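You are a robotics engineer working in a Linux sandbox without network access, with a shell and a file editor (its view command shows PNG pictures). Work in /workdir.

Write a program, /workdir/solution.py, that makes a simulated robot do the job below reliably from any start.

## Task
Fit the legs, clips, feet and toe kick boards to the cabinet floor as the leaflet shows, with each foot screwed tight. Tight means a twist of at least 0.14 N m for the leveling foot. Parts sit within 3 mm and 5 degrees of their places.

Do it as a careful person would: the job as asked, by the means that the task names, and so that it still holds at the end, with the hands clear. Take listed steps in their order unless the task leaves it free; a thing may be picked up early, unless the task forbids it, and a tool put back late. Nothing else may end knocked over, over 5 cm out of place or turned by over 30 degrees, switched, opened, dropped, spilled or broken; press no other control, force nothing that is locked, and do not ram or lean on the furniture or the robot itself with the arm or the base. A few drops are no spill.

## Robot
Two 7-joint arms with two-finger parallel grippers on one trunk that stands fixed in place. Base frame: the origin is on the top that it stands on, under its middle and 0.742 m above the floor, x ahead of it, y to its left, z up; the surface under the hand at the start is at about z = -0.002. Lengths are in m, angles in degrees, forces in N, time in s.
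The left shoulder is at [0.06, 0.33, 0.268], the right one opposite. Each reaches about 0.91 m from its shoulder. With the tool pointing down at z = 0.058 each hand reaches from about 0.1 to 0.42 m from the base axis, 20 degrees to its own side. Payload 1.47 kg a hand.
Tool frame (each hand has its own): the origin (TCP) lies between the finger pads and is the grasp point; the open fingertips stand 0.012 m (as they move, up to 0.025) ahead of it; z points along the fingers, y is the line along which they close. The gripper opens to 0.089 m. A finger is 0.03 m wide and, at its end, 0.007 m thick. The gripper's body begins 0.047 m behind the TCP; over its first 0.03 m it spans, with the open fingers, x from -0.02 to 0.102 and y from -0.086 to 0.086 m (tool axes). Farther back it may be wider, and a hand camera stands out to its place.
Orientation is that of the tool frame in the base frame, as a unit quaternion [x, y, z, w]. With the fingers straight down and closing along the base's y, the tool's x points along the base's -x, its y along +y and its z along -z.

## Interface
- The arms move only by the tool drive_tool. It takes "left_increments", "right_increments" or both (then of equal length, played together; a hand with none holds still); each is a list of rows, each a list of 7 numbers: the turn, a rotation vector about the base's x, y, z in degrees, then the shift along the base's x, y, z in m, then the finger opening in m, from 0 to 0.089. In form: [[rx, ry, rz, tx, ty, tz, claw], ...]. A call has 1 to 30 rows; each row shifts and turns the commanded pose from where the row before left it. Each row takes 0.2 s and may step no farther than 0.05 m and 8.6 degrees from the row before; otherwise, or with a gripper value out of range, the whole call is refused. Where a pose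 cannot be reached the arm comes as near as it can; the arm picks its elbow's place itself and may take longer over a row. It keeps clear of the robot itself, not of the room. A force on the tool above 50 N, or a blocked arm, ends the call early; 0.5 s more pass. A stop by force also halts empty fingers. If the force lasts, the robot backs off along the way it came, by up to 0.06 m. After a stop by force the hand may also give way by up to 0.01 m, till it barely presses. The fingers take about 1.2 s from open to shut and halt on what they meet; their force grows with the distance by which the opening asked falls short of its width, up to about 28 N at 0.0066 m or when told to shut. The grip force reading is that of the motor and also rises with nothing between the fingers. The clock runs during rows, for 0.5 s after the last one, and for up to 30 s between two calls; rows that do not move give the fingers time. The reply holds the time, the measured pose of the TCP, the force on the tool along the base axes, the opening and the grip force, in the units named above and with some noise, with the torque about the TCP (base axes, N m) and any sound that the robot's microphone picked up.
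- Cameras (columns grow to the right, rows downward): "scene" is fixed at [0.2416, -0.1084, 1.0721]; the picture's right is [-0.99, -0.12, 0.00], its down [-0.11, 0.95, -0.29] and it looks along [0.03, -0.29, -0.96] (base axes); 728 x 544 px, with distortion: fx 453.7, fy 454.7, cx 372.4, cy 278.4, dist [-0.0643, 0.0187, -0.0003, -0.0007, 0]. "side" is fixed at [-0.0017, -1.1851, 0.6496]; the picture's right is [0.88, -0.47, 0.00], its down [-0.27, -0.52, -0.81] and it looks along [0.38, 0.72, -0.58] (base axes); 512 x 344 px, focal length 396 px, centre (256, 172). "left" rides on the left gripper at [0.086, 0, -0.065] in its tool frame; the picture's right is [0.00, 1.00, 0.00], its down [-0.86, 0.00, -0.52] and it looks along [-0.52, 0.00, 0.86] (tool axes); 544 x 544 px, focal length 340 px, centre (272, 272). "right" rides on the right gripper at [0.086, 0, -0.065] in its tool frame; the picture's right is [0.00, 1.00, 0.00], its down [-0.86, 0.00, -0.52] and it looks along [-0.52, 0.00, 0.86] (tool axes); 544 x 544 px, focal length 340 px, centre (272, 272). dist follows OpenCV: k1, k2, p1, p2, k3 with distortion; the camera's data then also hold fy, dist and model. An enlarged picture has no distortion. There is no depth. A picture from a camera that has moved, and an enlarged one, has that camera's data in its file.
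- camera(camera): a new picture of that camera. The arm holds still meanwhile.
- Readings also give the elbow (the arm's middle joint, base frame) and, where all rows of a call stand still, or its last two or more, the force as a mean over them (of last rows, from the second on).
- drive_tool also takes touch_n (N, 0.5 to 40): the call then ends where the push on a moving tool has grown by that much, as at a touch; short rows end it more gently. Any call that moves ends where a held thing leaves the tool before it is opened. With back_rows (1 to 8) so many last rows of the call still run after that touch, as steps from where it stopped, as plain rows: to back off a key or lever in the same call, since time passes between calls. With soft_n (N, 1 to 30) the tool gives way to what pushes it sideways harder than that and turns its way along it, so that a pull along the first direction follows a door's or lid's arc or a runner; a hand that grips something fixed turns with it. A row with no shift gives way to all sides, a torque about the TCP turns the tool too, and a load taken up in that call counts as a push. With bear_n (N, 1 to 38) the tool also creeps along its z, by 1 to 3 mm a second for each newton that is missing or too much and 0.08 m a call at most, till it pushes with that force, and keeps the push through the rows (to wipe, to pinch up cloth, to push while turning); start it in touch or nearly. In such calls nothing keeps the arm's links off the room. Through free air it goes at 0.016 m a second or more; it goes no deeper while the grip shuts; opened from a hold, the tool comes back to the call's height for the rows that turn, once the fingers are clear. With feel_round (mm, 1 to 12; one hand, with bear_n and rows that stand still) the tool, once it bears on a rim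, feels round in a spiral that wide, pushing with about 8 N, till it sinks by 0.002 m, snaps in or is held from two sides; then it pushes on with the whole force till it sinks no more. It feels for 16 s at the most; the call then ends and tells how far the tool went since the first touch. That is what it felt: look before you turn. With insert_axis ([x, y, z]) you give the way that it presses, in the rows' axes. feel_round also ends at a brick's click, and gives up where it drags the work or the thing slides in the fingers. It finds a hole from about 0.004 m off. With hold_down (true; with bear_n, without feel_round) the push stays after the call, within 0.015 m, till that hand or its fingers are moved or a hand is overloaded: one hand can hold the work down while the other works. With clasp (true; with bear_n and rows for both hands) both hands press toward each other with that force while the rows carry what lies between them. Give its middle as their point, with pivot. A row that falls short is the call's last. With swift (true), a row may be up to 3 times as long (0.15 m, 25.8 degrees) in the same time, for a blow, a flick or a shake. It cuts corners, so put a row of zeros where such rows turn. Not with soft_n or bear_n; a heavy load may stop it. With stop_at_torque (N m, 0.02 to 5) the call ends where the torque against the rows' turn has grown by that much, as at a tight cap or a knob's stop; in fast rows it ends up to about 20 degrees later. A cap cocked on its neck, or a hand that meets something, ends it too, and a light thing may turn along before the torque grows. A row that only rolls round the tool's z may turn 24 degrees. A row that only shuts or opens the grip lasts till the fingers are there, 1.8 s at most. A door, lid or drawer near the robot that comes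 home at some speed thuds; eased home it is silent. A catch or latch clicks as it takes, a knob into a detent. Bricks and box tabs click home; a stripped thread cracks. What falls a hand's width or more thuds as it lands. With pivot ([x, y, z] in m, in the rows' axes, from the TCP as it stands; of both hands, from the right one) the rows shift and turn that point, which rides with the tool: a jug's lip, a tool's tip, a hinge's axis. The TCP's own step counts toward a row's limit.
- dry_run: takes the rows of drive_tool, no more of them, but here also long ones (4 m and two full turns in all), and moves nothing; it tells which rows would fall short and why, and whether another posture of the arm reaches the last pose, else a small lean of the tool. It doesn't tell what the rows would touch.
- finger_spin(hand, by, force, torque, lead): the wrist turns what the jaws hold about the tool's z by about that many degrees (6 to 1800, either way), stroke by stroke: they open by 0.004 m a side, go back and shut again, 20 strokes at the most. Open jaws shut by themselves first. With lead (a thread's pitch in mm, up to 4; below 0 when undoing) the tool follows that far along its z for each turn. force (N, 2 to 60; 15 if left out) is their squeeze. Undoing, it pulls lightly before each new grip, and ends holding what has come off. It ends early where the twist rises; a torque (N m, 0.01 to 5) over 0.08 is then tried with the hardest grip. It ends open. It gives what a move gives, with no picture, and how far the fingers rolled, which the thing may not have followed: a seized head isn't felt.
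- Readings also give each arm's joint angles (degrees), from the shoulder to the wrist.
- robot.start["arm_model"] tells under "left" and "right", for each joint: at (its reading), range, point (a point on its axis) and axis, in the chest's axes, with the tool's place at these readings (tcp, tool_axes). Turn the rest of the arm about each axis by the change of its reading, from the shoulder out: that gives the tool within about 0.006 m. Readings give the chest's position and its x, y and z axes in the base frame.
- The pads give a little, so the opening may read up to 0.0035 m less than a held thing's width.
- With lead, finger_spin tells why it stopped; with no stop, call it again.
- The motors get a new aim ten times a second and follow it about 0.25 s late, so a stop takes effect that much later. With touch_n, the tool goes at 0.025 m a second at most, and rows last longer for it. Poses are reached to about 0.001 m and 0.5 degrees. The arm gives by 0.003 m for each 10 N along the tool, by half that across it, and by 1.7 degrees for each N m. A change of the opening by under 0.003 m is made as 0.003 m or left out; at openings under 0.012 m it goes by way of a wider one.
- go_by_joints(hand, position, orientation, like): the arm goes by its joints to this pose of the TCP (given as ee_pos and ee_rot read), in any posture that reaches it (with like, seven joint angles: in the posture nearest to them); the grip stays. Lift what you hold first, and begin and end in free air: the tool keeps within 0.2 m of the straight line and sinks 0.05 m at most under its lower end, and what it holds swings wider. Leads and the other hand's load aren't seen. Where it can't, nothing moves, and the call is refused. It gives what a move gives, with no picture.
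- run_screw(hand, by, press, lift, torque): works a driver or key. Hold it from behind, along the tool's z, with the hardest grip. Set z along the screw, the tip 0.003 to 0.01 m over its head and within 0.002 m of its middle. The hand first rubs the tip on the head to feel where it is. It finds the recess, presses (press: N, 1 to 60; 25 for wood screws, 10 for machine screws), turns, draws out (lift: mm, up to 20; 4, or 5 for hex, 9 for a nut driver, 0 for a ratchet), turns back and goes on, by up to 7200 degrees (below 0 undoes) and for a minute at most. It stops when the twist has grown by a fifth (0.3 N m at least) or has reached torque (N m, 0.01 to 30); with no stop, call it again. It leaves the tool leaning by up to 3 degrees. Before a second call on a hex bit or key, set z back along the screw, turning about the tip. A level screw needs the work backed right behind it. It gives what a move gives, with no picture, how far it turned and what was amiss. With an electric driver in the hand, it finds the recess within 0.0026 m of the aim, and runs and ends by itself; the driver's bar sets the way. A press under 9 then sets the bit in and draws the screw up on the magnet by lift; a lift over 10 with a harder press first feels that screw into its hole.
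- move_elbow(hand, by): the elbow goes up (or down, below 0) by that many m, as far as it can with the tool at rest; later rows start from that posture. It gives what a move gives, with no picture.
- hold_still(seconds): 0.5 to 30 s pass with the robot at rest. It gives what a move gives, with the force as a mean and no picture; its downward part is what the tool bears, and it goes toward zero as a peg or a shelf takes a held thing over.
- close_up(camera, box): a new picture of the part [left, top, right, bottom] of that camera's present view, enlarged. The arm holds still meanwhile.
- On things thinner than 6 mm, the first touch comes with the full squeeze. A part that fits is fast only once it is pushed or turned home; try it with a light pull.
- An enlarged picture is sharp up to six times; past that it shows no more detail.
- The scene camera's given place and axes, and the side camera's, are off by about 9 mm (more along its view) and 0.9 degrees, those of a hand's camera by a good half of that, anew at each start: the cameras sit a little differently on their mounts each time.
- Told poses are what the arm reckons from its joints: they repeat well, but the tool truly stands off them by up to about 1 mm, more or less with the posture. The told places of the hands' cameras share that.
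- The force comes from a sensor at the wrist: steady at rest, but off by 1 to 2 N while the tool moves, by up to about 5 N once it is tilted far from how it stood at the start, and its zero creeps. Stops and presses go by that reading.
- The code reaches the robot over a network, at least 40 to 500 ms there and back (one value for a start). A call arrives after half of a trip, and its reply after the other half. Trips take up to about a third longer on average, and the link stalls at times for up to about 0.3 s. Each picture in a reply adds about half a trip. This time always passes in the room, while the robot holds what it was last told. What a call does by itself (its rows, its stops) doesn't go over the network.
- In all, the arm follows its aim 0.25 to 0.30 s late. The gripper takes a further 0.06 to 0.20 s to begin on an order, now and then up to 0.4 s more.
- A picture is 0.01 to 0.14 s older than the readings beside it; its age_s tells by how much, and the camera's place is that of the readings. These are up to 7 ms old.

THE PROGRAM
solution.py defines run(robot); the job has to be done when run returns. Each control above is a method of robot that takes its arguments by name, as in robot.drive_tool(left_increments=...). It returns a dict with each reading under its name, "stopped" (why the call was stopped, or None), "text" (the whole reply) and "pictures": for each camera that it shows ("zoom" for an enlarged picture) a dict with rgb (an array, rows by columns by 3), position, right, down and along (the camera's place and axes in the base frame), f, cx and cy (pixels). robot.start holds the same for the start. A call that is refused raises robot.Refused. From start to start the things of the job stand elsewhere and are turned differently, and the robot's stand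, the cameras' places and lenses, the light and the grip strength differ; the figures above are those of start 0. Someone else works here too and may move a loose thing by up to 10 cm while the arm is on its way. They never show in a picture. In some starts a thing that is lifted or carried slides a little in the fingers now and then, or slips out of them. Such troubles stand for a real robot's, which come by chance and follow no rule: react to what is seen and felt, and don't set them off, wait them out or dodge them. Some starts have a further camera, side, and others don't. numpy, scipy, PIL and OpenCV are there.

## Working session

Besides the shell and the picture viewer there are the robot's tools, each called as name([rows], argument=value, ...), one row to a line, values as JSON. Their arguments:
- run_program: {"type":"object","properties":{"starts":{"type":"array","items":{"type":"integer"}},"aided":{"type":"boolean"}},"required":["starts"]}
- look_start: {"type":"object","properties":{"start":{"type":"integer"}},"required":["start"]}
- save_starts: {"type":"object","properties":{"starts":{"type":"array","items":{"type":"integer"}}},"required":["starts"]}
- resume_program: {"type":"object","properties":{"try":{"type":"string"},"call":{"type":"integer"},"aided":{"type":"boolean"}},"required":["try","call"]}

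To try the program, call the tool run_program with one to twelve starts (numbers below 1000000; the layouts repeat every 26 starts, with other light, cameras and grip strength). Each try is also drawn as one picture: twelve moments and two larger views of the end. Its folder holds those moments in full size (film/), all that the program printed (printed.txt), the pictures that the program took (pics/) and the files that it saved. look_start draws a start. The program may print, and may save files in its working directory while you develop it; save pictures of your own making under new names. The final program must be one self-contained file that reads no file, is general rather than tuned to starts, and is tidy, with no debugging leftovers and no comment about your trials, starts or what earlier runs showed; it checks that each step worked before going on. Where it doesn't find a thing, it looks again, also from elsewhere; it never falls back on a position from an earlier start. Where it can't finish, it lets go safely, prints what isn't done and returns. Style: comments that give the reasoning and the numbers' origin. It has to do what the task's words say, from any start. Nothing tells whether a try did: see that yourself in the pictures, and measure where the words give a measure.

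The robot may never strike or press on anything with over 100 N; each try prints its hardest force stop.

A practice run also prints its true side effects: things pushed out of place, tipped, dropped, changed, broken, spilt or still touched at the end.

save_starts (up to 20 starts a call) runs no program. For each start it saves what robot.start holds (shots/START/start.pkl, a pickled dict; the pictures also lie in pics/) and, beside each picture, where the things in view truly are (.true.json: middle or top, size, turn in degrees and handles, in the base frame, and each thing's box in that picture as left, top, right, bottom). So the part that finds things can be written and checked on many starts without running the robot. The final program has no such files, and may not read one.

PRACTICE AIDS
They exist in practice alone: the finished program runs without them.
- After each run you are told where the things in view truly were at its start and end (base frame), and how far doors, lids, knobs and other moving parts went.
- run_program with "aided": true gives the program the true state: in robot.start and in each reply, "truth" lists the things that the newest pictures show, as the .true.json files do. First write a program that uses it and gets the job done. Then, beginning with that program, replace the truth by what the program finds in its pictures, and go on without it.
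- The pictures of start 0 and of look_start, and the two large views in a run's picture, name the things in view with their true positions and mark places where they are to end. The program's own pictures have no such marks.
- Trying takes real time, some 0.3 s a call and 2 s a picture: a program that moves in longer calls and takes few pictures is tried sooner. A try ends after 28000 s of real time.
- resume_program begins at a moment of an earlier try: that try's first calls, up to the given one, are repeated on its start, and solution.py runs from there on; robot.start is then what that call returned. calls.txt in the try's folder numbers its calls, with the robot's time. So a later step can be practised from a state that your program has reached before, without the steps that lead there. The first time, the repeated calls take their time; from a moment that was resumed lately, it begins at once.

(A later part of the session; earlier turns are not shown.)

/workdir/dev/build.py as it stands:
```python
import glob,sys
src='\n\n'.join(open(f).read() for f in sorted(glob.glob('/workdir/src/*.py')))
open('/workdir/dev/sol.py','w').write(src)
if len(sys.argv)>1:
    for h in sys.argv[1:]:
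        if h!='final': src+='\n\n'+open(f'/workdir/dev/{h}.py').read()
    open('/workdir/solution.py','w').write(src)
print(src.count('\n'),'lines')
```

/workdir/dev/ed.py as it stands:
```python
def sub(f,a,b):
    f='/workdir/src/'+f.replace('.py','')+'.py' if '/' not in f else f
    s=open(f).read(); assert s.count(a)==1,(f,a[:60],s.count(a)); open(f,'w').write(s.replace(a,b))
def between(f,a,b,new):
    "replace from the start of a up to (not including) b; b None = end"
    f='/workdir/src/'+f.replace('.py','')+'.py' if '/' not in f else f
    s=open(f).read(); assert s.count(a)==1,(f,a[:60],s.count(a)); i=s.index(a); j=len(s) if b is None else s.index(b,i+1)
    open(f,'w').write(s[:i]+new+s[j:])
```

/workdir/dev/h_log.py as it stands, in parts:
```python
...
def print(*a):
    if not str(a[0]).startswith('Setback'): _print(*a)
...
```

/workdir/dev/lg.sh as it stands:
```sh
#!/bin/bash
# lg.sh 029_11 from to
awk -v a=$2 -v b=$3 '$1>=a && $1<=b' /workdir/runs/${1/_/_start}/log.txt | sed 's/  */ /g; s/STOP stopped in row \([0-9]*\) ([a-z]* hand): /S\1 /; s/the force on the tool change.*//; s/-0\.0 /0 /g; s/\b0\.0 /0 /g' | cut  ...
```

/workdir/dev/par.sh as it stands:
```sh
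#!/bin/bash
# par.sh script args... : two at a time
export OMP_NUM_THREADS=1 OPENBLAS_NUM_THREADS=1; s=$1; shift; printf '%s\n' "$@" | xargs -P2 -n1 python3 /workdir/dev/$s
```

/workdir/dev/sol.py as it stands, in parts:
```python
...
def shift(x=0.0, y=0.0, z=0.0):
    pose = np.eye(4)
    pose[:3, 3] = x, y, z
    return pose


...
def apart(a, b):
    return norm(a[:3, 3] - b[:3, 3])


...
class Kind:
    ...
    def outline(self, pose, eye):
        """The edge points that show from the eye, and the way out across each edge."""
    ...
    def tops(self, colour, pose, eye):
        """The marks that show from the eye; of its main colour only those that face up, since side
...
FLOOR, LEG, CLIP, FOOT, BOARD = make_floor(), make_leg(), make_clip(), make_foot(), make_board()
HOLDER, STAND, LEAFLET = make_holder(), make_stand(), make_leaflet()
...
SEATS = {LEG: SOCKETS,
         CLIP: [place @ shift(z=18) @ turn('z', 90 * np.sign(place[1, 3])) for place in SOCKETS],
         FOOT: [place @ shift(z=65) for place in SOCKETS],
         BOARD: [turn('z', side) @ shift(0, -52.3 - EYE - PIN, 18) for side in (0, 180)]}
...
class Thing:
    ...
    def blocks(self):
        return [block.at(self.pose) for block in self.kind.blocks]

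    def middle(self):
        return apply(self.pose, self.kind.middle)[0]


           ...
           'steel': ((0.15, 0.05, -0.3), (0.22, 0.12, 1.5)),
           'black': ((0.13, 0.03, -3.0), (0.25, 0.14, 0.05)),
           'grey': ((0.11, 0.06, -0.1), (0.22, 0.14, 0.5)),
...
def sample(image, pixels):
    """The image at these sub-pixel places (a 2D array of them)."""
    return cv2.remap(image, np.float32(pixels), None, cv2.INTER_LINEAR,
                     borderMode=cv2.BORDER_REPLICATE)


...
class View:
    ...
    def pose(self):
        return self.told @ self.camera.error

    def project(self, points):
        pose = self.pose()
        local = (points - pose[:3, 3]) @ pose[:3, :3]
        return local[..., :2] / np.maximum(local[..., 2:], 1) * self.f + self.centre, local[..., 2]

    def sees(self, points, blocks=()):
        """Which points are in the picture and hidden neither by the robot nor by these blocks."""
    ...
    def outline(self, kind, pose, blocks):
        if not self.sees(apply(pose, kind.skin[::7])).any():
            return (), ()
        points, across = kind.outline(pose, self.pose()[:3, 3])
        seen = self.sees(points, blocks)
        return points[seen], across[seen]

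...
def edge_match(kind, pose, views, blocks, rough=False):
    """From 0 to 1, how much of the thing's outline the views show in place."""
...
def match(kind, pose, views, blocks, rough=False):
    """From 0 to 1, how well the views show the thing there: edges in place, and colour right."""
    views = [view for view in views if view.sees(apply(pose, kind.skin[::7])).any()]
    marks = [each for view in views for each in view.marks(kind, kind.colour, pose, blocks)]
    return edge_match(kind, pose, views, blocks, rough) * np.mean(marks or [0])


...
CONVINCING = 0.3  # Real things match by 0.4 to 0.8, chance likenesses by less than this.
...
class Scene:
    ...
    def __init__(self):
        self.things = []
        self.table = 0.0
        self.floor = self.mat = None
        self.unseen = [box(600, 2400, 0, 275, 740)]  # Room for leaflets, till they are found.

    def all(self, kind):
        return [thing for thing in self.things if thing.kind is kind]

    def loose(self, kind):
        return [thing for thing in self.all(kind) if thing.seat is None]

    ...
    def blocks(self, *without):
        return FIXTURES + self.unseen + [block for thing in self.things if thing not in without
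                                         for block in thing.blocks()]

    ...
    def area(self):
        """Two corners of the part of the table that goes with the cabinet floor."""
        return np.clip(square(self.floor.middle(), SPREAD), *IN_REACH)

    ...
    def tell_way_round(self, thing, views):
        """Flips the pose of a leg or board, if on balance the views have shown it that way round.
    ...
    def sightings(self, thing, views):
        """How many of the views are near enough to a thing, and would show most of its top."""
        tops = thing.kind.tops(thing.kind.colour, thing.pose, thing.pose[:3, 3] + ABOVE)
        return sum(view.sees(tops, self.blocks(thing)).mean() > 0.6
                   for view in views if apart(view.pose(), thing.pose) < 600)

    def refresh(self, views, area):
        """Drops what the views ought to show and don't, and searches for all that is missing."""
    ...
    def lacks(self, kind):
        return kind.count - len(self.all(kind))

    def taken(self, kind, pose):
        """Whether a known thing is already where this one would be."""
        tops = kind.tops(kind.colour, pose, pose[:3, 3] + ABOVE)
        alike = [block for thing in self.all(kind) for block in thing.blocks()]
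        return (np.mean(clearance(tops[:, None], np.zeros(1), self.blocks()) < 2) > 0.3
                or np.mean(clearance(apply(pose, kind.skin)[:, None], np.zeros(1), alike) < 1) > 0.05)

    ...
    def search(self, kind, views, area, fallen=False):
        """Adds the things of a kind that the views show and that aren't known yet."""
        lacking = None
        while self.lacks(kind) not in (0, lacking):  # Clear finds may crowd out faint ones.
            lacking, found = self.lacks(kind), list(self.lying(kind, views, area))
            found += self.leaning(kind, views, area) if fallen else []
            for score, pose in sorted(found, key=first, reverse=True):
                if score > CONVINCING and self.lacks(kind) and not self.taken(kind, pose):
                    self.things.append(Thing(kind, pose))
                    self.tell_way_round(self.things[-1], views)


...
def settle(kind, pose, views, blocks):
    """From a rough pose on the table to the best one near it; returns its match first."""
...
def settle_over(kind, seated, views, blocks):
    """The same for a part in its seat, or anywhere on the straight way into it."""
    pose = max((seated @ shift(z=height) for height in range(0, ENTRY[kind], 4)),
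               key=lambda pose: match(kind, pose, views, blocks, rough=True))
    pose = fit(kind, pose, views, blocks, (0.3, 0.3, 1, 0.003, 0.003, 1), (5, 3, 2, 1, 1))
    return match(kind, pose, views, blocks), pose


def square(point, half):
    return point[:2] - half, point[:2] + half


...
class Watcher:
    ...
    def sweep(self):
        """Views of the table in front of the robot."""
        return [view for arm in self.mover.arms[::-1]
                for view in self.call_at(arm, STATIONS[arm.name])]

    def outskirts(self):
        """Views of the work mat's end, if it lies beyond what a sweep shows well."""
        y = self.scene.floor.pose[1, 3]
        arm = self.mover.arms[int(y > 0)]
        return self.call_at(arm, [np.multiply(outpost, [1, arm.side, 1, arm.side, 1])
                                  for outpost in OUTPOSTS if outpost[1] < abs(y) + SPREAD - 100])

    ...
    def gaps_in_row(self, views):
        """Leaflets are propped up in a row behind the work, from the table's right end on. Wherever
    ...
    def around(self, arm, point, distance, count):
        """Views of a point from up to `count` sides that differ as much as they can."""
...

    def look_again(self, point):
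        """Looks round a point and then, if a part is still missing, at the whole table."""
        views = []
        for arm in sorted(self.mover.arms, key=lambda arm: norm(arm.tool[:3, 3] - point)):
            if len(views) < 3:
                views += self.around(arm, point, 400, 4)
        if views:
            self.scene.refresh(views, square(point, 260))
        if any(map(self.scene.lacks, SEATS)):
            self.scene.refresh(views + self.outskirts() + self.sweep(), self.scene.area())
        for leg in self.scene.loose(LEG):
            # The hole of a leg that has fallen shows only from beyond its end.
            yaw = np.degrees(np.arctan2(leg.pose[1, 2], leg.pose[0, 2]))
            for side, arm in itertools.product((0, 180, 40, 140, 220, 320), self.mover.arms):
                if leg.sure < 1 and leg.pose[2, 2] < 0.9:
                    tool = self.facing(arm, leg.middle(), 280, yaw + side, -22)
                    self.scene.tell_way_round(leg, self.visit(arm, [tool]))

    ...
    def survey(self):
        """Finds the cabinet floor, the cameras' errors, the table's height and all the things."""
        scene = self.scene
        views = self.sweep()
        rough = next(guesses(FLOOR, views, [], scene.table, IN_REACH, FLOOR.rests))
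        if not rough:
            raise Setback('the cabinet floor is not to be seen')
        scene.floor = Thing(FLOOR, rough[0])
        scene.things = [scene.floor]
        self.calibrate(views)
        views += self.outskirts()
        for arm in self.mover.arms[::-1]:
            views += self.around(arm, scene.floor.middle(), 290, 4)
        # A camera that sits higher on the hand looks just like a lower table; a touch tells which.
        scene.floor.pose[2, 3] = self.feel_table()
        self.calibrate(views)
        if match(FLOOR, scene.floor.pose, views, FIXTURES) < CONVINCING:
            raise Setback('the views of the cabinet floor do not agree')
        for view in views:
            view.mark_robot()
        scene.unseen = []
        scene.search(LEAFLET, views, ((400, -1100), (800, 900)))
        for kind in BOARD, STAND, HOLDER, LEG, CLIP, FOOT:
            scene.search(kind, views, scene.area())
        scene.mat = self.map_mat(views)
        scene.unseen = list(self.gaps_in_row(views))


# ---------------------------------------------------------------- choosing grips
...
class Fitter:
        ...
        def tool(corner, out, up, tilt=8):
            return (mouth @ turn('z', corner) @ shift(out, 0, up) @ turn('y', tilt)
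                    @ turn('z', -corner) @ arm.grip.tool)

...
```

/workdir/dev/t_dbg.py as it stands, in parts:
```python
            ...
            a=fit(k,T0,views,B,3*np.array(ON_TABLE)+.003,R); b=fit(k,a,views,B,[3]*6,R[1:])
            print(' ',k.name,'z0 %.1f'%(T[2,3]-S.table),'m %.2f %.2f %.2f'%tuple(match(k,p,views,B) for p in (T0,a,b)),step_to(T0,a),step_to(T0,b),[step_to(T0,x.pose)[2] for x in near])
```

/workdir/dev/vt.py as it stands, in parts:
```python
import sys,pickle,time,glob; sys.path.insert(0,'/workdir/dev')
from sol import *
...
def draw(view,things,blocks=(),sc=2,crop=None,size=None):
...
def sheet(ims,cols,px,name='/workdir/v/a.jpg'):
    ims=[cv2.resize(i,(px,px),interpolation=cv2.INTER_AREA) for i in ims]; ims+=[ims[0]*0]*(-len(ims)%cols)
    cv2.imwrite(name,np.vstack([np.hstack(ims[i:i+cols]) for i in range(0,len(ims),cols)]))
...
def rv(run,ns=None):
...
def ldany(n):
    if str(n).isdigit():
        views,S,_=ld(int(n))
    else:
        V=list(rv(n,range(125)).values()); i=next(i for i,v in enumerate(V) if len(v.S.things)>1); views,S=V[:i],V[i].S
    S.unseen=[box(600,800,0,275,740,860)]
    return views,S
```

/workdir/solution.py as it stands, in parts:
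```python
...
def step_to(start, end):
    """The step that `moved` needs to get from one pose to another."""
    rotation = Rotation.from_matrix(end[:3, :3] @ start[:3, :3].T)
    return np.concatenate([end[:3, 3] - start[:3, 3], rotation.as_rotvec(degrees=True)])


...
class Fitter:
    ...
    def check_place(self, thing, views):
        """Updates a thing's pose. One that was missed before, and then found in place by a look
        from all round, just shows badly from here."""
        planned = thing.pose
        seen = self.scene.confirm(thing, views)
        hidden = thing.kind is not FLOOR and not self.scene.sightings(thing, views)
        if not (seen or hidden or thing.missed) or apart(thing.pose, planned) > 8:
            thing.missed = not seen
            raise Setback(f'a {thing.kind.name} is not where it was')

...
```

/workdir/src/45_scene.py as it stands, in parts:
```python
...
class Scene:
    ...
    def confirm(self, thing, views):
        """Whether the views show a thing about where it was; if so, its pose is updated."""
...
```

```bash
cd /workdir && cat > /tmp/t.py <<'E'
import sys; sys.path.insert(0,'/workdir/dev')
from vt import *
ims=[]
for run in '038_start213','037_start115','038_start223','038_start230':
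    views,S=ldany(run); old=S.all(BOARD); full=list(S.things); S.things=[t for t in S.things if t.kind in (FLOOR,LEAFLET)]
    S.search(BOARD,views,S.area())
    b=min(S.all(BOARD),key=lambda b:match(BOARD,b.pose,views,S.blocks(b))); w=min(old,key=lambda t:apart(t.pose,b.pose))
    for p in b.pose,w.pose:
        print(run,p[:3,3]-[0,0,S.table],p[2,:3],'%.2f %.2f'%(match(BOARD,p,views,S.blocks(b)),edge_match(BOARD,p,views,S.blocks(b))))
    vs=sorted([v for v in views if len(v.outline(BOARD,b.pose,S.blocks(b))[0])>40],key=lambda v:apart(v.pose(),b.pose))
    print([(int(apart(v.pose(),b.pose)),int(100*edge_match(BOARD,b.pose,[v],S.blocks(b)))) for v in vs])
    ims+=[draw(v,[b],crop=b.middle(),size=330) for v in vs[:8:2]]
sheet(ims[:8],4,400)
E
python3 /tmp/t.py
```

```text
038_start213 [192.98 -71.87   0.48] [-0.    0.01  1.  ] 0.31 0.44
038_start213 [193.75 -72.51   0.76] [0. 0. 1.] 0.30 0.44
[(438, 64), (449, 58), (458, 17), (466, 15), (508, 66), (524, 20), (600, 11), (688, 52), (698, 27)]
037_start115 [ 352.92 -226.6     5.  ] [-0. -0.  1.] 0.33 0.44
037_start115 [ 352.47 -226.84    5.42] [-0.   -0.01  1.  ] 0.34 0.44
[(373, 48), (385, 18), (392, 59), (403, 12), (446, 30), (452, 28), (468, 60), (476, 26), (499, 18), (504, 18), (505, 58), (572, 65), (583, 25), (666, 28), (702, 37), (743, 50)]
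038_start223 [249.24 -46.88  -0.  ] [0. 0. 1.] 0.36 0.59
038_start223 [249.57 -47.02   0.  ] [0. 0. 1.] 0.36 0.60
[(435, 65), (441, 57), (447, 57), (470, 17), (494, 62), (503, 21), (536, 46), (579, 41), (671, 26), (674, 63)]
038_start230 [ 368.25 -299.76   10.78] [-0.   -0.03  1.  ] 0.38 0.57
038_start230 [ 368.04 -297.39    5.  ] [-0. -0.  1.] 0.38 0.48
[(347, 51), (362, 37), (394, 49), (401, 36), (426, 69), (448, 41), (453, 48), (460, 72), (461, 25), (522, 56), (550, 38), (617, 37), (648, 46)]
```

View /workdir/v/a.jpg

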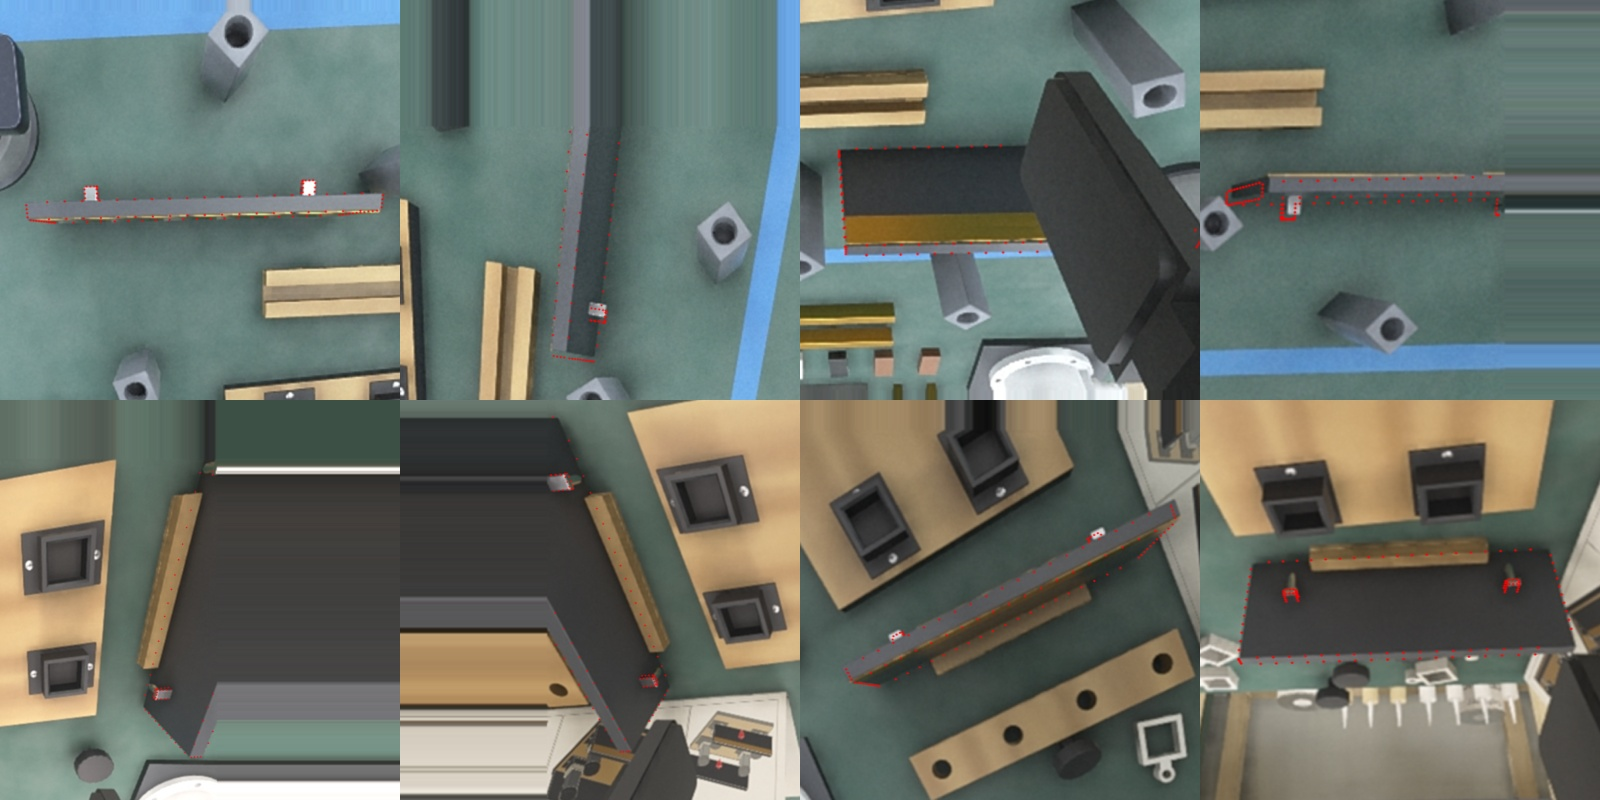

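```bash
cd /workdir && cat > /tmp/t.py <<'E'
import sys; sys.path.insert(0,'/workdir/dev')
from vt import *
import os
for run in '038_start213','037_start115','038_start223','038_start230','038_start208','038_start228':
    views,S=ldany(run)
    for k in BOARD,FOOT,LEG:
        R=[]
        for b in S.all(k):
            for v in views:
                p=k.tops(k.colour,b.pose,v.pose()[:3,3]); p=p[v.sees(p,S.blocks(b))]
                if len(p): R+=list(sample(v.tone,v.project(p[None])[0])[0])
        print(run[-3:],k.name[:3],*np.percentile(R,[10,50,90],axis=0).T,['%.2f'%match(k,b.pose,views,S.blocks(b)) for b in S.all(k)])
E
python3 /tmp/t.py | tr -d "'"
```

```text
213 boa [0.1  0.17 0.24] [-0.05  0.08  0.11] [-0.3  -0.1   0.07] [0.58, 0.30]
213 foo [0.08 0.18 0.19] [0.01 0.07 0.08] [-0.42 -0.32 -0.18] [0.64, 0.62, 0.62, 0.61]
213 leg [0.09 0.16 0.17] [0.04 0.09 0.1 ] [-0.21  0.17  0.3 ] [0.31, 0.57, 0.28, 0.39]
115 boa [0.14 0.17 0.26] [-0.06  0.08  0.1 ] [-0.56 -0.16  0.02] [0.55, 0.36]
115 foo [0.1  0.18 0.19] [0.02 0.07 0.09] [-0.77 -0.26 -0.12] [0.43, 0.38, 0.35, 0.23]
115 leg [0.13 0.16 0.17] [0.07 0.1  0.11] [-0.03  0.19  0.32] [0.68, 0.62, 0.64, 0.46]
223 boa [0.14 0.18 0.31] [-0.2   0.09  0.12] [-0.19  0.08  0.22] [0.36, 0.38]
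223 foo [0.14 0.19 0.21] [0.   0.06 0.09] [-0.61 -0.37 -0.08] [0.55, 0.56, 0.57, 0.54]
223 leg [0.13 0.17 0.18] [0.07 0.1  0.12] [-0.06  0.24  0.45] [0.49, 0.47, 0.55, 0.50]
230 boa [0.14 0.17 0.23] [-0.04  0.08  0.11] [-0.59 -0.12  0.03] [0.56, 0.40]
230 foo [0.11 0.18 0.19] [0.02 0.06 0.08] [-0.58 -0.26 -0.09] [0.40, 0.32, 0.40, 0.39]
230 leg [0.11 0.16 0.17] [0.06 0.1  0.12] [-0.07  0.19  0.4 ] [0.67, 0.61, 0.46, 0.49]
208 boa [0.13 0.18 0.26] [-0.04  0.09  0.11] [-0.36 -0.06  0.1 ] [0.52, 0.42]
208 foo [0.09 0.18 0.2 ] [0.03 0.08 0.09] [-0.34 -0.21 -0.04] [0.56, 0.55, 0.62, 0.54]
208 leg [0.15 0.17 0.18] [0.09 0.11 0.12] [0.09 0.29 0.48] [0.45, 0.56, 0.42, 0.41]
228 boa [0.11 0.17 0.2 ] [0.03 0.09 0.11] [-0.44 -0.12  0.05] [0.59, 0.53]
228 foo [0.1  0.18 0.19] [0.02 0.07 0.08] [-0.59 -0.26 -0.04] [0.67, 0.64, 0.60, 0.49]
228 leg [0.11 0.17 0.18] [0.06 0.1  0.11] [-0.05  0.21  0.32] [0.62, 0.58, 0.48, 0.54]
```

```bash
cd /workdir && cat > /tmp/e.py <<'E'
from ed import *
sub('40_vision','(0.25, 0.14, 0.05))','(0.25, 0.14, 0.15))')
sub('45_scene','''        self.floor = self.mat = None
''','''        self.floor = self.mat = None
        self.hints = {}  # For each kind, where the last search saw something faintly like it.
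''')
sub('45_scene','''            for score, pose in sorted(found, key=first, reverse=True):
                if score > CONVINCING and self.lacks(kind) and not self.taken(kind, pose):
                    self.things.append(Thing(kind, pose))
                    self.tell_way_round(self.things[-1], views)
''','''            self.hints[kind] = []
            for score, pose in sorted(found, key=first, reverse=True):
                if score < CONVINCING / 2 or not self.lacks(kind) or self.taken(kind, pose):
                    continue
                thing = Thing(kind, pose)
                if score > CONVINCING:
                    self.things.append(thing)
                    self.tell_way_round(thing, views)
                elif all(norm(hint - thing.middle()) > 150 for hint in self.hints[kind]):
                    self.hints[kind].append(thing.middle())
''')
between('60_looking','    def look_again(','        for leg in self.scene.loose(LEG):','''    def look_round(self, point):
        """Brings the scene up to date near a point. Returns the views."""
        views = []
        for arm in sorted(self.mover.arms, key=lambda arm: norm(arm.tool[:3, 3] - point)):
            if len(views) < 3:
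                views += self.around(arm, point, 400, 4)
        if views:
            self.scene.refresh(views, square(point, 260))
        return views

    def follow_hints(self):
        """Has a closer look at what may be a missing part."""
        for kind, hints in list(self.scene.hints.items()):
            for hint in hints[:2]:
                if kind in SEATS and self.scene.lacks(kind):
                    self.look_round(hint)

    def look_again(self, point):
        """Looks round a point and then, if a part is still missing, at the whole table."""
        views = self.look_round(point)
        if any(map(self.scene.lacks, SEATS)):
            self.scene.refresh(views + self.outskirts() + self.sweep(), self.scene.area())
            self.follow_hints()
''')
sub('60_looking','''        scene.unseen = list(self.gaps_in_row(views))
''','''        scene.unseen = list(self.gaps_in_row(views))
        self.follow_hints()
''')
E
PYTHONPATH=dev python3 /tmp/e.py && python3 dev/build.py h_log && cat > dev/t_close.py <<'E'
import sys; sys.path.insert(0,'/workdir/dev')
from vt import *
run=sys.argv[1]; L=[l.split() for l in open(f'/workdir/runs/{run}/log.txt')]; P=[]
for i,l in enumerate(L):
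    if l[2:3]==['=='] and l[3] in('fit_part','finish','move_aside','slide'):
        c=[]
        for m in L[i+1:]:
            if m[2] in('==','!!'): break
            if m[2]=='confirm' and int(m[0]) not in c: c.append(int(m[0]))
        if len(c)>1: P.append((l[3],l[5].split('[')[0],c[0],c[1]))
V=rv(run,[n for p in P for n in p[2:]]); o=[]
for w,k,a,b in P:
    v=V[b]; S=v.S; t=min((t for t in S.things if t.kind.name.split()[0]==k and t.kind not in(STAND,HOLDER)),key=lambda t:norm((t.middle()-v.rec['tool'][:3,3])[:2]))
    for t in [t]+[S.floor]*(w=='finish'):
        f=(lambda vs:settle_over(t.kind,shift(z=S.table+86-t.pose[2,3])@t.pose,vs,S.blocks(t))) if w=='finish' and t.kind is FOOT else (lambda vs:settle(t.kind,t.pose,vs,S.blocks(t)))
        (s1,p1),(s2,p2)=f([v]),f([V[a],v])
        if s1<.4 or apart(p1,p2)>1.2: o.append('%d %s %s %.2f/%.2f d%.1f v%d;'%(b,w[:3],t.kind.name[-5:],s1,s2,apart(p1,p2),S.sightings(t,[v])))
print(run[-3:],len(P),*o)
E
dev/par.sh t_close.py $(cd runs; ls -d 038_* 037_*)
```

```text
2219 lines
105 25 157 fit leg 0.40/0.48 d0.0 v1; 217 fit leg 0.37/0.46 d0.5 v1; 236 fit leg 0.39/0.45 d0.2 v1; 336 fit leg 0.34/0.42 d0.2 v1; 758 fit board 0.39/0.52 d0.1 v1;
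106 27 106 fit leg 0.27/0.38 d0.1 v1; 709 fin foot 0.42/0.49 d1.6 v1; 835 mov foot 0.40/0.42 d0.2 v1;
107 20 123 fit leg 0.36/0.45 d0.4 v1; 181 fit leg 0.36/0.43 d0.5 v1; 200 fit leg 0.37/0.41 d0.4 v1; 268 fit leg 0.31/0.32 d0.1 v1;
110 25 88 fit leg 0.40/0.43 d0.5 v1; 108 fit leg 0.35/0.42 d0.5 v1; 128 fit leg 0.37/0.44 d0.2 v1; 250 fit clip 0.00/0.20 d1.1 v1;
111 24 107 fit leg 0.25/0.37 d0.4 v1; 130 fit leg 0.28/0.36 d0.7 v1; 149 fit leg 0.34/0.42 d0.6 v1; 174 fit leg 0.38/0.39 d0.4 v1;
113 29 104 fit leg 0.35/0.42 d0.4 v1; 196 fit leg 0.23/0.30 d0.1 v1; 219 fit leg 0.23/0.30 d0.2 v1; 240 fit leg 0.39/0.44 d0.3 v1; 360 mov clip 0.44/0.51 d1.7 v1;
115 22 98 fit leg 0.36/0.45 d0.5 v1; 141 fit leg 0.36/0.46 d0.5 v1; 367 fin foot 0.45/0.50 d1.5 v1; 545 fit foot 0.32/0.37 d2.0 v1;
116 26 129 fit leg 0.38/0.44 d0.5 v1; 148 fit leg 0.37/0.46 d0.3 v1; 171 fit leg 0.36/0.43 d0.7 v1; 191 fit clip 0.00/0.17 d0.5 v1; 392 fin foot 0.51/0.54 d1.3 v1; 524 fin foot 0.49/0.52 d1.2 v1;
121 27 110 fit leg 0.36/0.41 d0.3 v1; 131 fit leg 0.35/0.44 d0.3 v1; 172 fit leg 0.40/0.45 d0.0 v1; 595 mov foot 0.35/0.38 d1.1 v1;
154 29 124 fit leg 0.40/0.47 d1.1 v1; 143 fit leg 0.30/0.43 d1.2 v1; 210 sli leg 0.12/0.54 d3.7 v0; 612 mov foot 0.39/0.34 d0.2 v1; 693 mov foot 0.35/0.38 d0.5 v1; 710 fit foot 0.39/0.46 d0.5 v1; 784 fit board 0.38/0.52 d0.1 v1;
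208 20 101 fit leg 0.33/0.46 d1.0 v1; 161 fit leg 0.38/0.47 d0.5 v1; 226 fit clip 0.00/0.22 d3.2 v1; 311 fin foot 0.48/0.52 d1.7 v1;
212 23 93 sli floor 0.08/0.53 d6.6 v0; 125 fit leg 0.37/0.45 d0.1 v1; 145 fit leg 0.35/0.44 d0.4 v1; 164 fit leg 0.35/0.45 d0.2 v1; 183 fit leg 0.38/0.45 d0.3 v1; 624 fit board 0.29/0.47 d0.3 v1;
213 18 119 fit leg 0.36/0.40 d0.4 v1; 139 fit leg 0.39/0.48 d0.2 v1; 471 fin foot 0.49/0.53 d1.5 v1;
216 18 103 fit leg 0.37/0.43 d0.4 v1; 122 fit leg 0.38/0.44 d0.3 v1; 163 fit leg 0.31/0.36 d0.7 v1; 479 fin foot 0.43/0.51 d1.5 v1;
218 21 98 fit leg 0.31/0.42 d0.9 v1; 117 fit leg 0.36/0.43 d0.5 v1; 136 fit leg 0.27/0.42 d1.0 v1;
221 19 99 fit leg 0.37/0.46 d0.3 v1; 118 fit leg 0.33/0.46 d0.2 v1; 137 fit leg 0.35/0.42 d0.0 v1; 284 fin foot 0.32/0.45 d1.1 v1;
223 19 122 fit leg 0.37/0.47 d0.3 v1; 162 fit leg 0.38/0.46 d0.1 v1; 293 fin foot 0.48/0.51 d1.2 v1; 594 fin foot 0.51/0.54 d1.3 v1;
224 20 101 fit leg 0.33/0.42 d0.2 v1; 120 fit leg 0.30/0.42 d0.4 v1; 139 fit leg 0.37/0.47 d0.2 v1; 250 mov clip 0.56/0.60 d1.3 v1; 309 fin foot 0.18/0.35 d10.6 v1; 328 fin foot 0.19/0.35 d10.7 v1; 598 fit board 0.13/0.21 d0.2 v1;
228 19 107 fit leg 0.38/0.41 d0.2 v1; 484 mov foot 0.22/0.46 d1.3 v0; 503 fit foot 0.47/0.55 d1.7 v1;
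230 19 119 fit leg 0.37/0.44 d0.2 v1; 144 fit leg 0.35/0.38 d0.4 v1; 168 fit leg 0.34/0.37 d0.2 v1; 568 fin board 0.40/0.44 d0.3 v1;
```

```bash
cd /workdir && W=135 dev/lg.sh 038_224 297 309 | grep -v "confirm cab"; echo ...; W=135 dev/lg.sh 038_224 322 334 | grep -v "confirm [cbl]"; echo; W=135 dev/lg.sh 038_212 503 516 | grep -v "confirm cab"
```

```text
297 r d20(-0.2 -1.2 0.8 -95.5) to5 [343.9 -93.5 175.2|-93.6 t1.6] F 1.0 -0.1 0.2 T-0.02 w43.6 
298 hold m0.56 slid 0.2 step 0.1 -0.1 0 0 true-est 0.1 -0.4 -0.3 tilt 1
298 == set_in right [345.2 -93.2 80.5|-93.2 t0.0]
299 r d5(0.4 1.2 0.5 -22.2) to5 [345.0 -93.1 153.3|-93.1 t2.1] F 1.1 -0.4 0.5 T-0.02 w43.6 
300 r d18(-0.1 0.1 0.1 -17.3) to8 [345.4 -92.9 139.3|-93.0 t2.0] F 0.9 -0.2 1.3 T-0.02 w43.6 S18 
301 r d1(0 0 0 0.0) [345.3 -93.0 139.2|-93.0 t1.5] F 1.0 -0.1 0.6 T-0.02 w59.6 
302 r d6(0 0 0 132.1) [344.4 -93.7 271.6|-93.1 t1.4] F 0.8 -0.3 0.5 T-0.02 w59.6 
303 confirm foot True m0.53 step 0 0 11.9 0 0 -180.0 true-est -0.5 0.6 -0.9 tilt 0
303 == finish right foot[345.5 -93.7 92.4|86.8 t0.0] g0 [-90.0 -52.3 86.0|0 t0.0]
304 r go [344.8 -93.4 276.1|49.3 t0.9] F 0.9 -0.2 0.6 T-0.02 w59.6 
305 r go [345.7 -93.7 279.9|-168.1 t0.2] F 0.9 -0.4 0.6 T-0.02 w59.6 
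307 confirm foot True m0.32 step 0.2 0.1 -3.0 0 0 0 true-est -0.5 0.2 2.0 tilt 0
308 r d25(0.1 -0.2 0.5 -124.1) to5 [345.5 -94.1 155.3|-168.2 t0.3] F 0.7 -0.4 0.9 T-0.02 w59.6 
309 confirm foot False m0.24 step 0 0 0 0 0 0 true-est -0.6 0.4 2.0 tilt 0
309 !! SETBACK a foot is not where it was
...
322 confirm foot holder True m0.83 step 0.7 -0.3 0 0 0 0 true-est 0.5 0.6 0.5 tilt 0
322 confirm foot True m0.57 step -0.3 0.1 2.3 0 0 0 true-est -0.3 0.1 -0.2 tilt 0
322 confirm foot True m0.57 step 0.5 -0.1 0 0 0 0 true-est 0.1 0 0 tilt 0
322 refresh 4 views; gone new
322 == finish right foot[345.3 -93.1 91.7|86.9 t0.0] g0 [-90.0 -52.3 86.0|0 t0.0]
323 r go [353.1 -175.0 285.7|50.2 t9.8] F 1.2 0 1.2 T0.00 w59.6 
324 r go [345.2 -93.3 279.7|-167.8 t0.2] F 1.2 -0.4 0.4 T-0.03 w59.6 
326 confirm foot False m0.36 step 0 0 0 0 0 0 true-est -0.3 0 -0.2 tilt 0
327 r d25(-0.2 0.1 0.3 -121.6) to5 [345.1 -93.1 156.9|-168.3 t0.3] F 1.0 -0.4 0.8 T-0.02 w59.6 
328 confirm foot False m0.28 step 0 0 0 0 0 0 true-est -0.4 0.1 -0.2 tilt 0
329 r d5(0.2 0.3 -0.1 -17.4) to5 [345.4 -92.8 139.7|-168.3 t0.3] F 1.1 -0.5 0.9 T-0.03 w59.6 
330 r d1(0 0 0 0.0) [345.5 -92.8 140.0|-168.3 t0.3] F 1.1 -0.6 1.2 T-0.02 w44.0 
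331 r d16(-320.0 0 0 0.0) be3 st0.1 [345.4 -93.6 137.1|-128.2 t0.1] F 0 0 1.4 T-0.01 w44.0 
332 r d1(0 0 0 0.0) [345.5 -93.5 137.2|-128.2 t0.1] F 1.2 -0.3 0.5 T-0.02 w59.6 
333 r d14(319.9 0 0 0.0) [345.8 -93.1 136.9|-167.8 t0.1] F 1.3 -0.3 0.5 T-0.03 w59.6 
334 r d1(-0.5 -0.3 0.3 0.4) [345.7 -93.1 137.7|-168.6 t0.5] F 1.1 -0.6 1.1 T-0.03 w59.6 

503 confirm foot True m0.56 step -0.1 -0.1 -9.4 0 0 0 true-est 0 -0.1 -1.8 tilt 0
503 == move_aside right foot[169.8 -491.4 3.2|177.3 t51.0] g31 [89.9 -552.0 -0.6|0 t0.0]
504 r go [154.3 -490.4 180.1|177.3 t0.1] F 0.2 0.6 0.4 T0.02 w59.5 
506 confirm foot True m0.60 step 0.5 -0.2 0 0 0 0 true-est -0.6 -0.1 -0.2 tilt 51
507 r d22(0.1 0.4 -0.2 -107.1) to5 [154.8 -490.4 72.8|177.3 t0.2] F -0.1 0.2 0.3 T0.02 w59.5 
508 confirm foot True m0.62 step 0.1 0.1 0 0 0 0 true-est -0.8 -0.1 -0.2 tilt 51
509 r d8(0.1 0.1 -0.4 -32.6) to5 [153.9 -491.2 40.6|177.3 t0.3] F 0 0.4 0.8 T0.02 w59.5 
510 r d1(0 0 0 0.0) [154.1 -491.1 40.8|177.3 t0.2] F 0.1 0.5 0.8 T0.02 w43.7 
511 r d8(0 0 0 140.0) [154.8 -491.0 179.8|177.3 t0.2] F -0.2 0.4 0.3 T0.02 w43.7 
512 r go [111.5 -473.1 182.6|-84.4 t26.5] F 0.4 0.2 0.6 T0.06 w43.7 
513 r go [70.8 -552.2 182.2|0.1 t50.9] F 1.2 0.3 0.2 T0.06 w43.7 
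515 hold m0.64 slid 5.0 step -1.3 0 0 -9.0 true-est 3.8 -0.1 -0.2 tilt 2
515 !! SETBACK the hand has no room at the foot
516 r d1(0 0 0 2.9) [70.7 -552.5 185.7|0 t50.9] F 1.2 0.1 -0.1 T0.07 w43.7 
516 == set_down right [76.4 -552.0 3.2|0 t51.0]
```

```bash
cd /workdir && cat > /tmp/e.py <<'E'
from ed import *
sub('80_fitting','''        seen = self.scene.confirm(thing, views)
''','''        seen = (self.scene.confirm(thing, views) and  # It may have been moved between the views.
                match(thing.kind, thing.pose, views[-1:], self.scene.blocks(thing)) > CONVINCING / 3)
''')
sub('80_fitting','''        if not (seen or hidden or thing.missed) or apart(thing.pose, planned) > 8:
''','''        step = step_to(planned, thing.pose)
        if not (seen or hidden or thing.missed) or norm(step[:3]) > 8 or norm(step[3:]) > 30:
''')
E
grep -n "spins\|180" src/45_scene.py | head; cat dev/h_rest.py dev/t_rum.py dev/build.py; ls runs | grep 028; sed -n '/dev.*hook/,$p' runs/028*/solution.py | tail -32; cut -c1-150 runs/028*/printed.txt | head -30
```

```text
120:                    self.move(floor, pose @ turn('z', 180 * (pose[:, 0] @ floor.pose[:, 0] < 0)))
def _restore(J,run,n):
    "state of a logged run as of its last picture up to call n"
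    V=[r for r in pickle.load(open(f'/workdir/runs/{run}/views.pkl','rb')) if r['n']<=n]; S,W=J.scene,J.watcher
    KK={k.name:k for k in (FLOOR,LEG,CLIP,FOOT,BOARD,HOLDER,STAND,LEAFLET)}; A={a.name:a for a in J.mover.arms}; W.cameras={}
    i=next(i for i,r in enumerate(V) if len(r['things'])>1); last=V[-1]; ov=[]
    for r in V[:i]:
        pic=dict(r['pic'],rgb=cv2.imdecode(r['png'],1)); a=A[r['arm']]
        if a not in W.cameras:
            W.cameras[a]=Camera(pic,r['tool']); L=[l for l in open(f'/workdir/runs/{run}/log.txt') if ' table ' in l][0].split('table')[1].replace(';','').split()
            W.cameras[a].error=moved(np.eye(4),np.float64(L[1:7] if a.name=='right' else L[7:13]))
        ov.append(View(pic,W.cameras[a],r['balls']))
    S.things=[Thing(KK[k],p) for k,p,s in V[i]['things']]; S.floor=S.things[0]; S.table=last['table']; S.mat=W.map_mat(ov)
    S.things=[Thing(KK[a],p) for a,p,s in last['things']]; S.floor=S.things[0]; S.table=last['table']; S.unseen=[box(600,800,0,275,740,860)]; J.surveyed=J.made_room=True
    for t,(a,p,s),h in zip(S.things,last['things'],last['home']):
        t.home=h
        if s: t.seat=min(SEATS[t.kind],key=lambda q:norm((S.floor.pose@q)[:2,3]-p[:2,3]))
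    for a in A.values(): a.opening=a.width
def _resumed(robot,run,n):
    robot.start['pictures']=pickle.load(open('/workdir/shots/0/start.pkl','rb'))['pictures']
    J=Job(robot); _restore(J,run,n); return J
import sys; sys.path.insert(0,'/workdir/dev')
from t_hole import *
# t_rum.py run:a-b : redo the refresh with these views
run,ns=sys.argv[1].split(':'); a,b=map(int,ns.split('-')); V=list(iv(run.replace('_','_start'),lambda r:a<=r['n']<=b)); S=V[0].S
c=np.mean([v.pose()[:3,3]+v.pose()[:3,:3]@[0,-100,400] for v in V],0); old=list(S.things); t0=time.time()
S.refresh(V,square(c,260) if len(V)<9 else S.area()); T=[x for v in V for x in v.rec['truth']]
def d(t):
    C=[x for x in T if x['name'].split()[-1]==t.kind.name.split()[-1]]
    x=min(C,key=lambda x:norm(1000*np.array(x['centre'])-t.middle())) if C else dict(centre=0,tilt=0)
    return '%s %s t%.0f m%.2f sure%.1f true-est %s t%s'%(t.kind.name,t.middle().round(),np.degrees(np.arccos(np.clip(t.pose[2,2],-1,1))),match(t.kind,t.pose,V,S.blocks(t)),t.sure,(1000*np.array(x['centre'])-t.middle()).round(),x['tilt'])
print(sys.argv[1],len(V),'%.0fs'%(time.time()-t0),'gone',[d(t) for t in old if t not in S.things],'new',[d(t) for t in S.things if t not in old],'lacks',[k.name for k in SEATS if S.lacks(k)])
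import glob,sys
src='\n\n'.join(open(f).read() for f in sorted(glob.glob('/workdir/src/*.py')))
open('/workdir/dev/sol.py','w').write(src)
if len(sys.argv)>1:
    for h in sys.argv[1:]:
        if h!='final': src+='\n\n'+open(f'/workdir/dev/{h}.py').read()
    open('/workdir/solution.py','w').write(src)
print(src.count('\n'),'lines')
028_start26
        pic=dict(r['pic'],rgb=cv2.imdecode(r['png'],1)); a=A[r['arm']]
        if a not in W.cameras:
            W.cameras[a]=Camera(pic,r['tool']); L=[l for l in open(f'/workdir/runs/{run}/log.txt') if ' table ' in l][0].split('table')[1].replace(';','').split()
            W.cameras[a].error=moved(np.eye(4),np.float64(L[1:7] if a.name=='right' else L[7:13]))
        W.overview.append(View(pic,W.cameras[a],r['balls']))
    W.covers=[b for k,p,s in V[i]['things'] if KK[k] in SEATS for b in Thing(KK[k],p).blocks()]
    S.things=[Thing(KK[a],p) for a,p,s in last['things']]; S.floor=S.things[0]; S.table=last['table']; S.unseen=[box(600,800,0,275,740,860)]; J.surveyed=True
    for t,(a,p,s),h in zip(S.things,last['things'],last['home']):
        t.home=h
        if s: t.seat=min(SEATS[t.kind],key=lambda q:norm((S.floor.pose@q)[:2,3]-p[:2,3]))
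    for a in A.values(): a.opening=a.width
def _resumed(robot,run,n):
    robot.start['pictures']=pickle.load(open('/workdir/shots/0/start.pkl','rb'))['pictures']
    J=Job(robot); _restore(J,run,n); return J


def _run(robot):
    J=_resumed(robot,'023_start26',112); S,M,W,P,F=J.scene,J.mover,J.watcher,J.planner,J.fitter; a=M.arms[0]
    def tr(name): _log('TRUTH',[(x['centre'],x['yaw'],x['tilt']) for x in _ST['truth'] if name in x['name'] and x['centre'][1]>-.1])
    def raw(a,q):
        T=a.frames(q)[0,6]
        try: M.call('go_by_joints',hand=a.name,position=(T[:3,3]/1000).tolist(),orientation=Rotation.from_matrix(T[:3,:3]).as_quat().tolist(),like=list(q*a.signs))
        except Refusal: pass
    t=max(S.all(BOARD),key=lambda t:t.pose[1,3]); t.pose=np.array([[-1.0, -0.0, -0.0, 289.93], [0.0, -0.0, -1.0, 155.38], [0.0, -1.0, 0.0, 4.53], [0.0, 0.0, 0.0, 1.0]])@turn("z",180)@shift(z=90)@turn("y",180)
    q0=np.array([65.7,30.7,-18.5,53,4.1,82.9,141.9]); q1=np.array([78.7,44.6,-2.9,70.7,-6,98.8,166.8])
    gs=[Grip(shift(x,8,38)@down(yaw,s*45)@shift(-s*15,0,-fingertip(10)),10,False) for yaw,s in ((90,-1),(-90,1)) for x in (90,-90)]
    GRIPS[BOARD]+=gs; a,g=next(P.takes(t,t.pose,gs)); _log('G',g.tool.round(2).tolist())
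    t.missed=True; F.take_hold(a,t,g); W.picture(a); M.rise(a,30,pace=3); M.call('hold_still',seconds=2); W.picture(a); tr('board')
    p=a.tool@inv(g.tool)
    for k in range(1,4): M.drive(a,*[p@turn('x',-30*k+10*j)@g.tool for j in (2,1,0)],pace=5,swing=3); W.picture(a); tr('board')
    M.call('hold_still',seconds=10); W.picture(a); tr('board')
    M.rise(a,-45,pace=2,touch_n=3); F.let_go(a); M.drive(a,a.tool@shift(z=-60)); W.picture(a); tr('board')
```

```bash
cd /workdir && PYTHONPATH=dev python3 /tmp/e.py && python3 dev/build.py h_log && sed 's/  */ /g' runs/028_start26/log.txt | cut -c1-150 | tail -22; dev/par.sh t_rum.py 037_105:784-796 037_106:938-950 037_111:722-734 037_113:870-882 037_116:640-652 037_154:810-822 | cut -c1-330
```

```text
2221 lines
 0 0.0 G [[0.0, 1.0, 0.0, -90.0], [0.71, -0.0, -0.71, 35.94], [-0.71, 0.0, -0.71, 44.73], [0.0, 0.0, 0.0, 1.0]]
 1 232.1 r d1(0.0 0.0 0.0 0.0) [290.4 -62.5 346.8|-89.9 t20.0] F -0.1 0.4 -0.1 T-0.01 w25.6 
 2 235.3 r go [379.9 110.3 181.0|-90.0 t44.9] F -0.1 0.5 0.4 T0.05 w25.6 
 4 236.7 confirm board True m0.68 step 0.3 0.5 -0.0 0.0 0.0 -0.0 true-est -0.3 0.1 0.2 tilt 90
 5 243.2 r d24(-0.2 0.3 0.6 -118.6) to5 [380.0 110.0 63.1|-90.4 t44.9] F -0.1 0.0 0.1 T0.05 w25.6 
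 6 243.2 confirm board True m0.75 step -0.2 0.0 -0.0 0.0 0.0 -0.0 true-est -0.1 0.1 0.2 tilt 90
 7 245.9 r d6(0.4 0.1 0.5 -22.6) to5 [379.8 110.5 40.4|-90.0 t45.4] F -0.1 0.5 0.1 T0.05 w25.6 
 8 247.6 r d1(0.0 0.0 0.0 0.0) [379.9 110.5 40.5|-90.0 t45.4] F 0.1 0.2 0.6 T0.02 w10.0 
 10 251.0 r d10(0.0 0.0 0.0 30.0) [380.1 111.2 70.6|-89.7 t45.3] F -0.2 0.2 -1.8 T0.06 w10.0 
 12 253.9 TRUTH [([0.29, 0.112, 0.04], -180.0, 90)]
 13 257.7 r d12(-0.0 0.0 -23.9 17.7) [380.5 86.9 88.4|-89.8 t15.5] F 0.0 0.3 -2.4 T0.01 w10.0 
 14 257.7 TRUTH [([0.29, 0.101, 0.06], -179.0, 62)]
 15 261.6 r d12(-0.2 -0.4 -29.2 3.0) [379.9 58.0 91.4|-90.1 t15.0] F 0.4 0.2 -1.6 T0.01 w10.8 
 16 261.6 TRUTH [([0.291, 0.075, 0.062], -174.0, 40)]
 17 265.6 r d12(-0.0 0.2 -27.5 -11.8) [379.6 29.8 79.0|-90.0 t44.8] F 0.3 0.3 -1.8 T0.02 w10.4 
 18 265.6 TRUTH [([0.29, 0.059, 0.064], -178.0, 18)]
 20 277.1 TRUTH [([0.29, 0.058, 0.064], -178.0, 19)]
 21 282.2 r d23(0.0 0.0 0.0 -45.0) to3 [380.4 30.4 47.4|-90.3 t44.8] F 0.9 0.2 0.3 T0.02 w10.0 STOP stopped in row 18 (right hand): the force on the t
 22 283.7 r d1(0.0 0.0 0.0 0.0) [380.4 30.4 47.3|-90.3 t44.8] F 0.4 0.7 0.2 T0.03 w25.6 
 23 285.1 r d3(0.0 0.0 -42.3 42.6) [379.8 -12.5 90.3|-90.3 t44.8] F 0.3 0.1 0.0 T0.01 w25.6 
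 24 285.1 TRUTH [([0.29, 0.099, 0.012], -180.0, 90)]
 24 285.1 end real 58 cpu 1
037_105:784-796 4 15s gone ['board stand [ 271. -131.    3.] t0 m0.68 sure0.0 true-est [-0.  1. -1.] t0'] new ['board [259. -82.  18.] t76 m0.49 sure0.7 true-est [ 0.  0. -1.] t104', 'board stand [ 271. -131.    3.] t0 m0.73 sure0.0 true-est [ 0.  1. -1.] t0'] lacks []
037_106:938-950 4 15s gone ['board stand [ 372. -320.    9.] t0 m0.11 sure0.0 true-est [22.  0. -1.] t0'] new ['board [ 321. -361.   18.] t95 m0.44 sure3.3 true-est [-0.  1. -0.] t96', 'board stand [ 395. -320.    9.] t0 m0.63 sure0.0 true-est [-1.  0. -1.] t0'] lacks []
037_111:722-734 4 1s gone [] new ['board [429. -91.  58.] t0 m0.66 sure0.0 true-est [0. 1. 1.] t0'] lacks []
037_113:870-882 4 14s gone ['board stand [343. 263.   2.] t0 m0.17 sure0.0 true-est [-1. -3. -0.] t0'] new ['board [324. 267.  23.] t90 m0.28 sure0.0 true-est [ -1.  -0. -13.] t90'] lacks []
037_116:640-652 4 15s gone [] new ['board [ 486. -410.   37.] t128 m0.66 sure5.3 true-est [-1. -0.  0.] t127'] lacks []
037_154:810-822 4 14s gone ['board stand [ 282. -207.    2.] t0 m0.56 sure0.0 true-est [ 0. -1. -0.] t0'] new ['board [ 270. -143.   15.] t101 m0.43 sure10.6 true-est [ 1. -1.  0.] t100'] lacks []
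```

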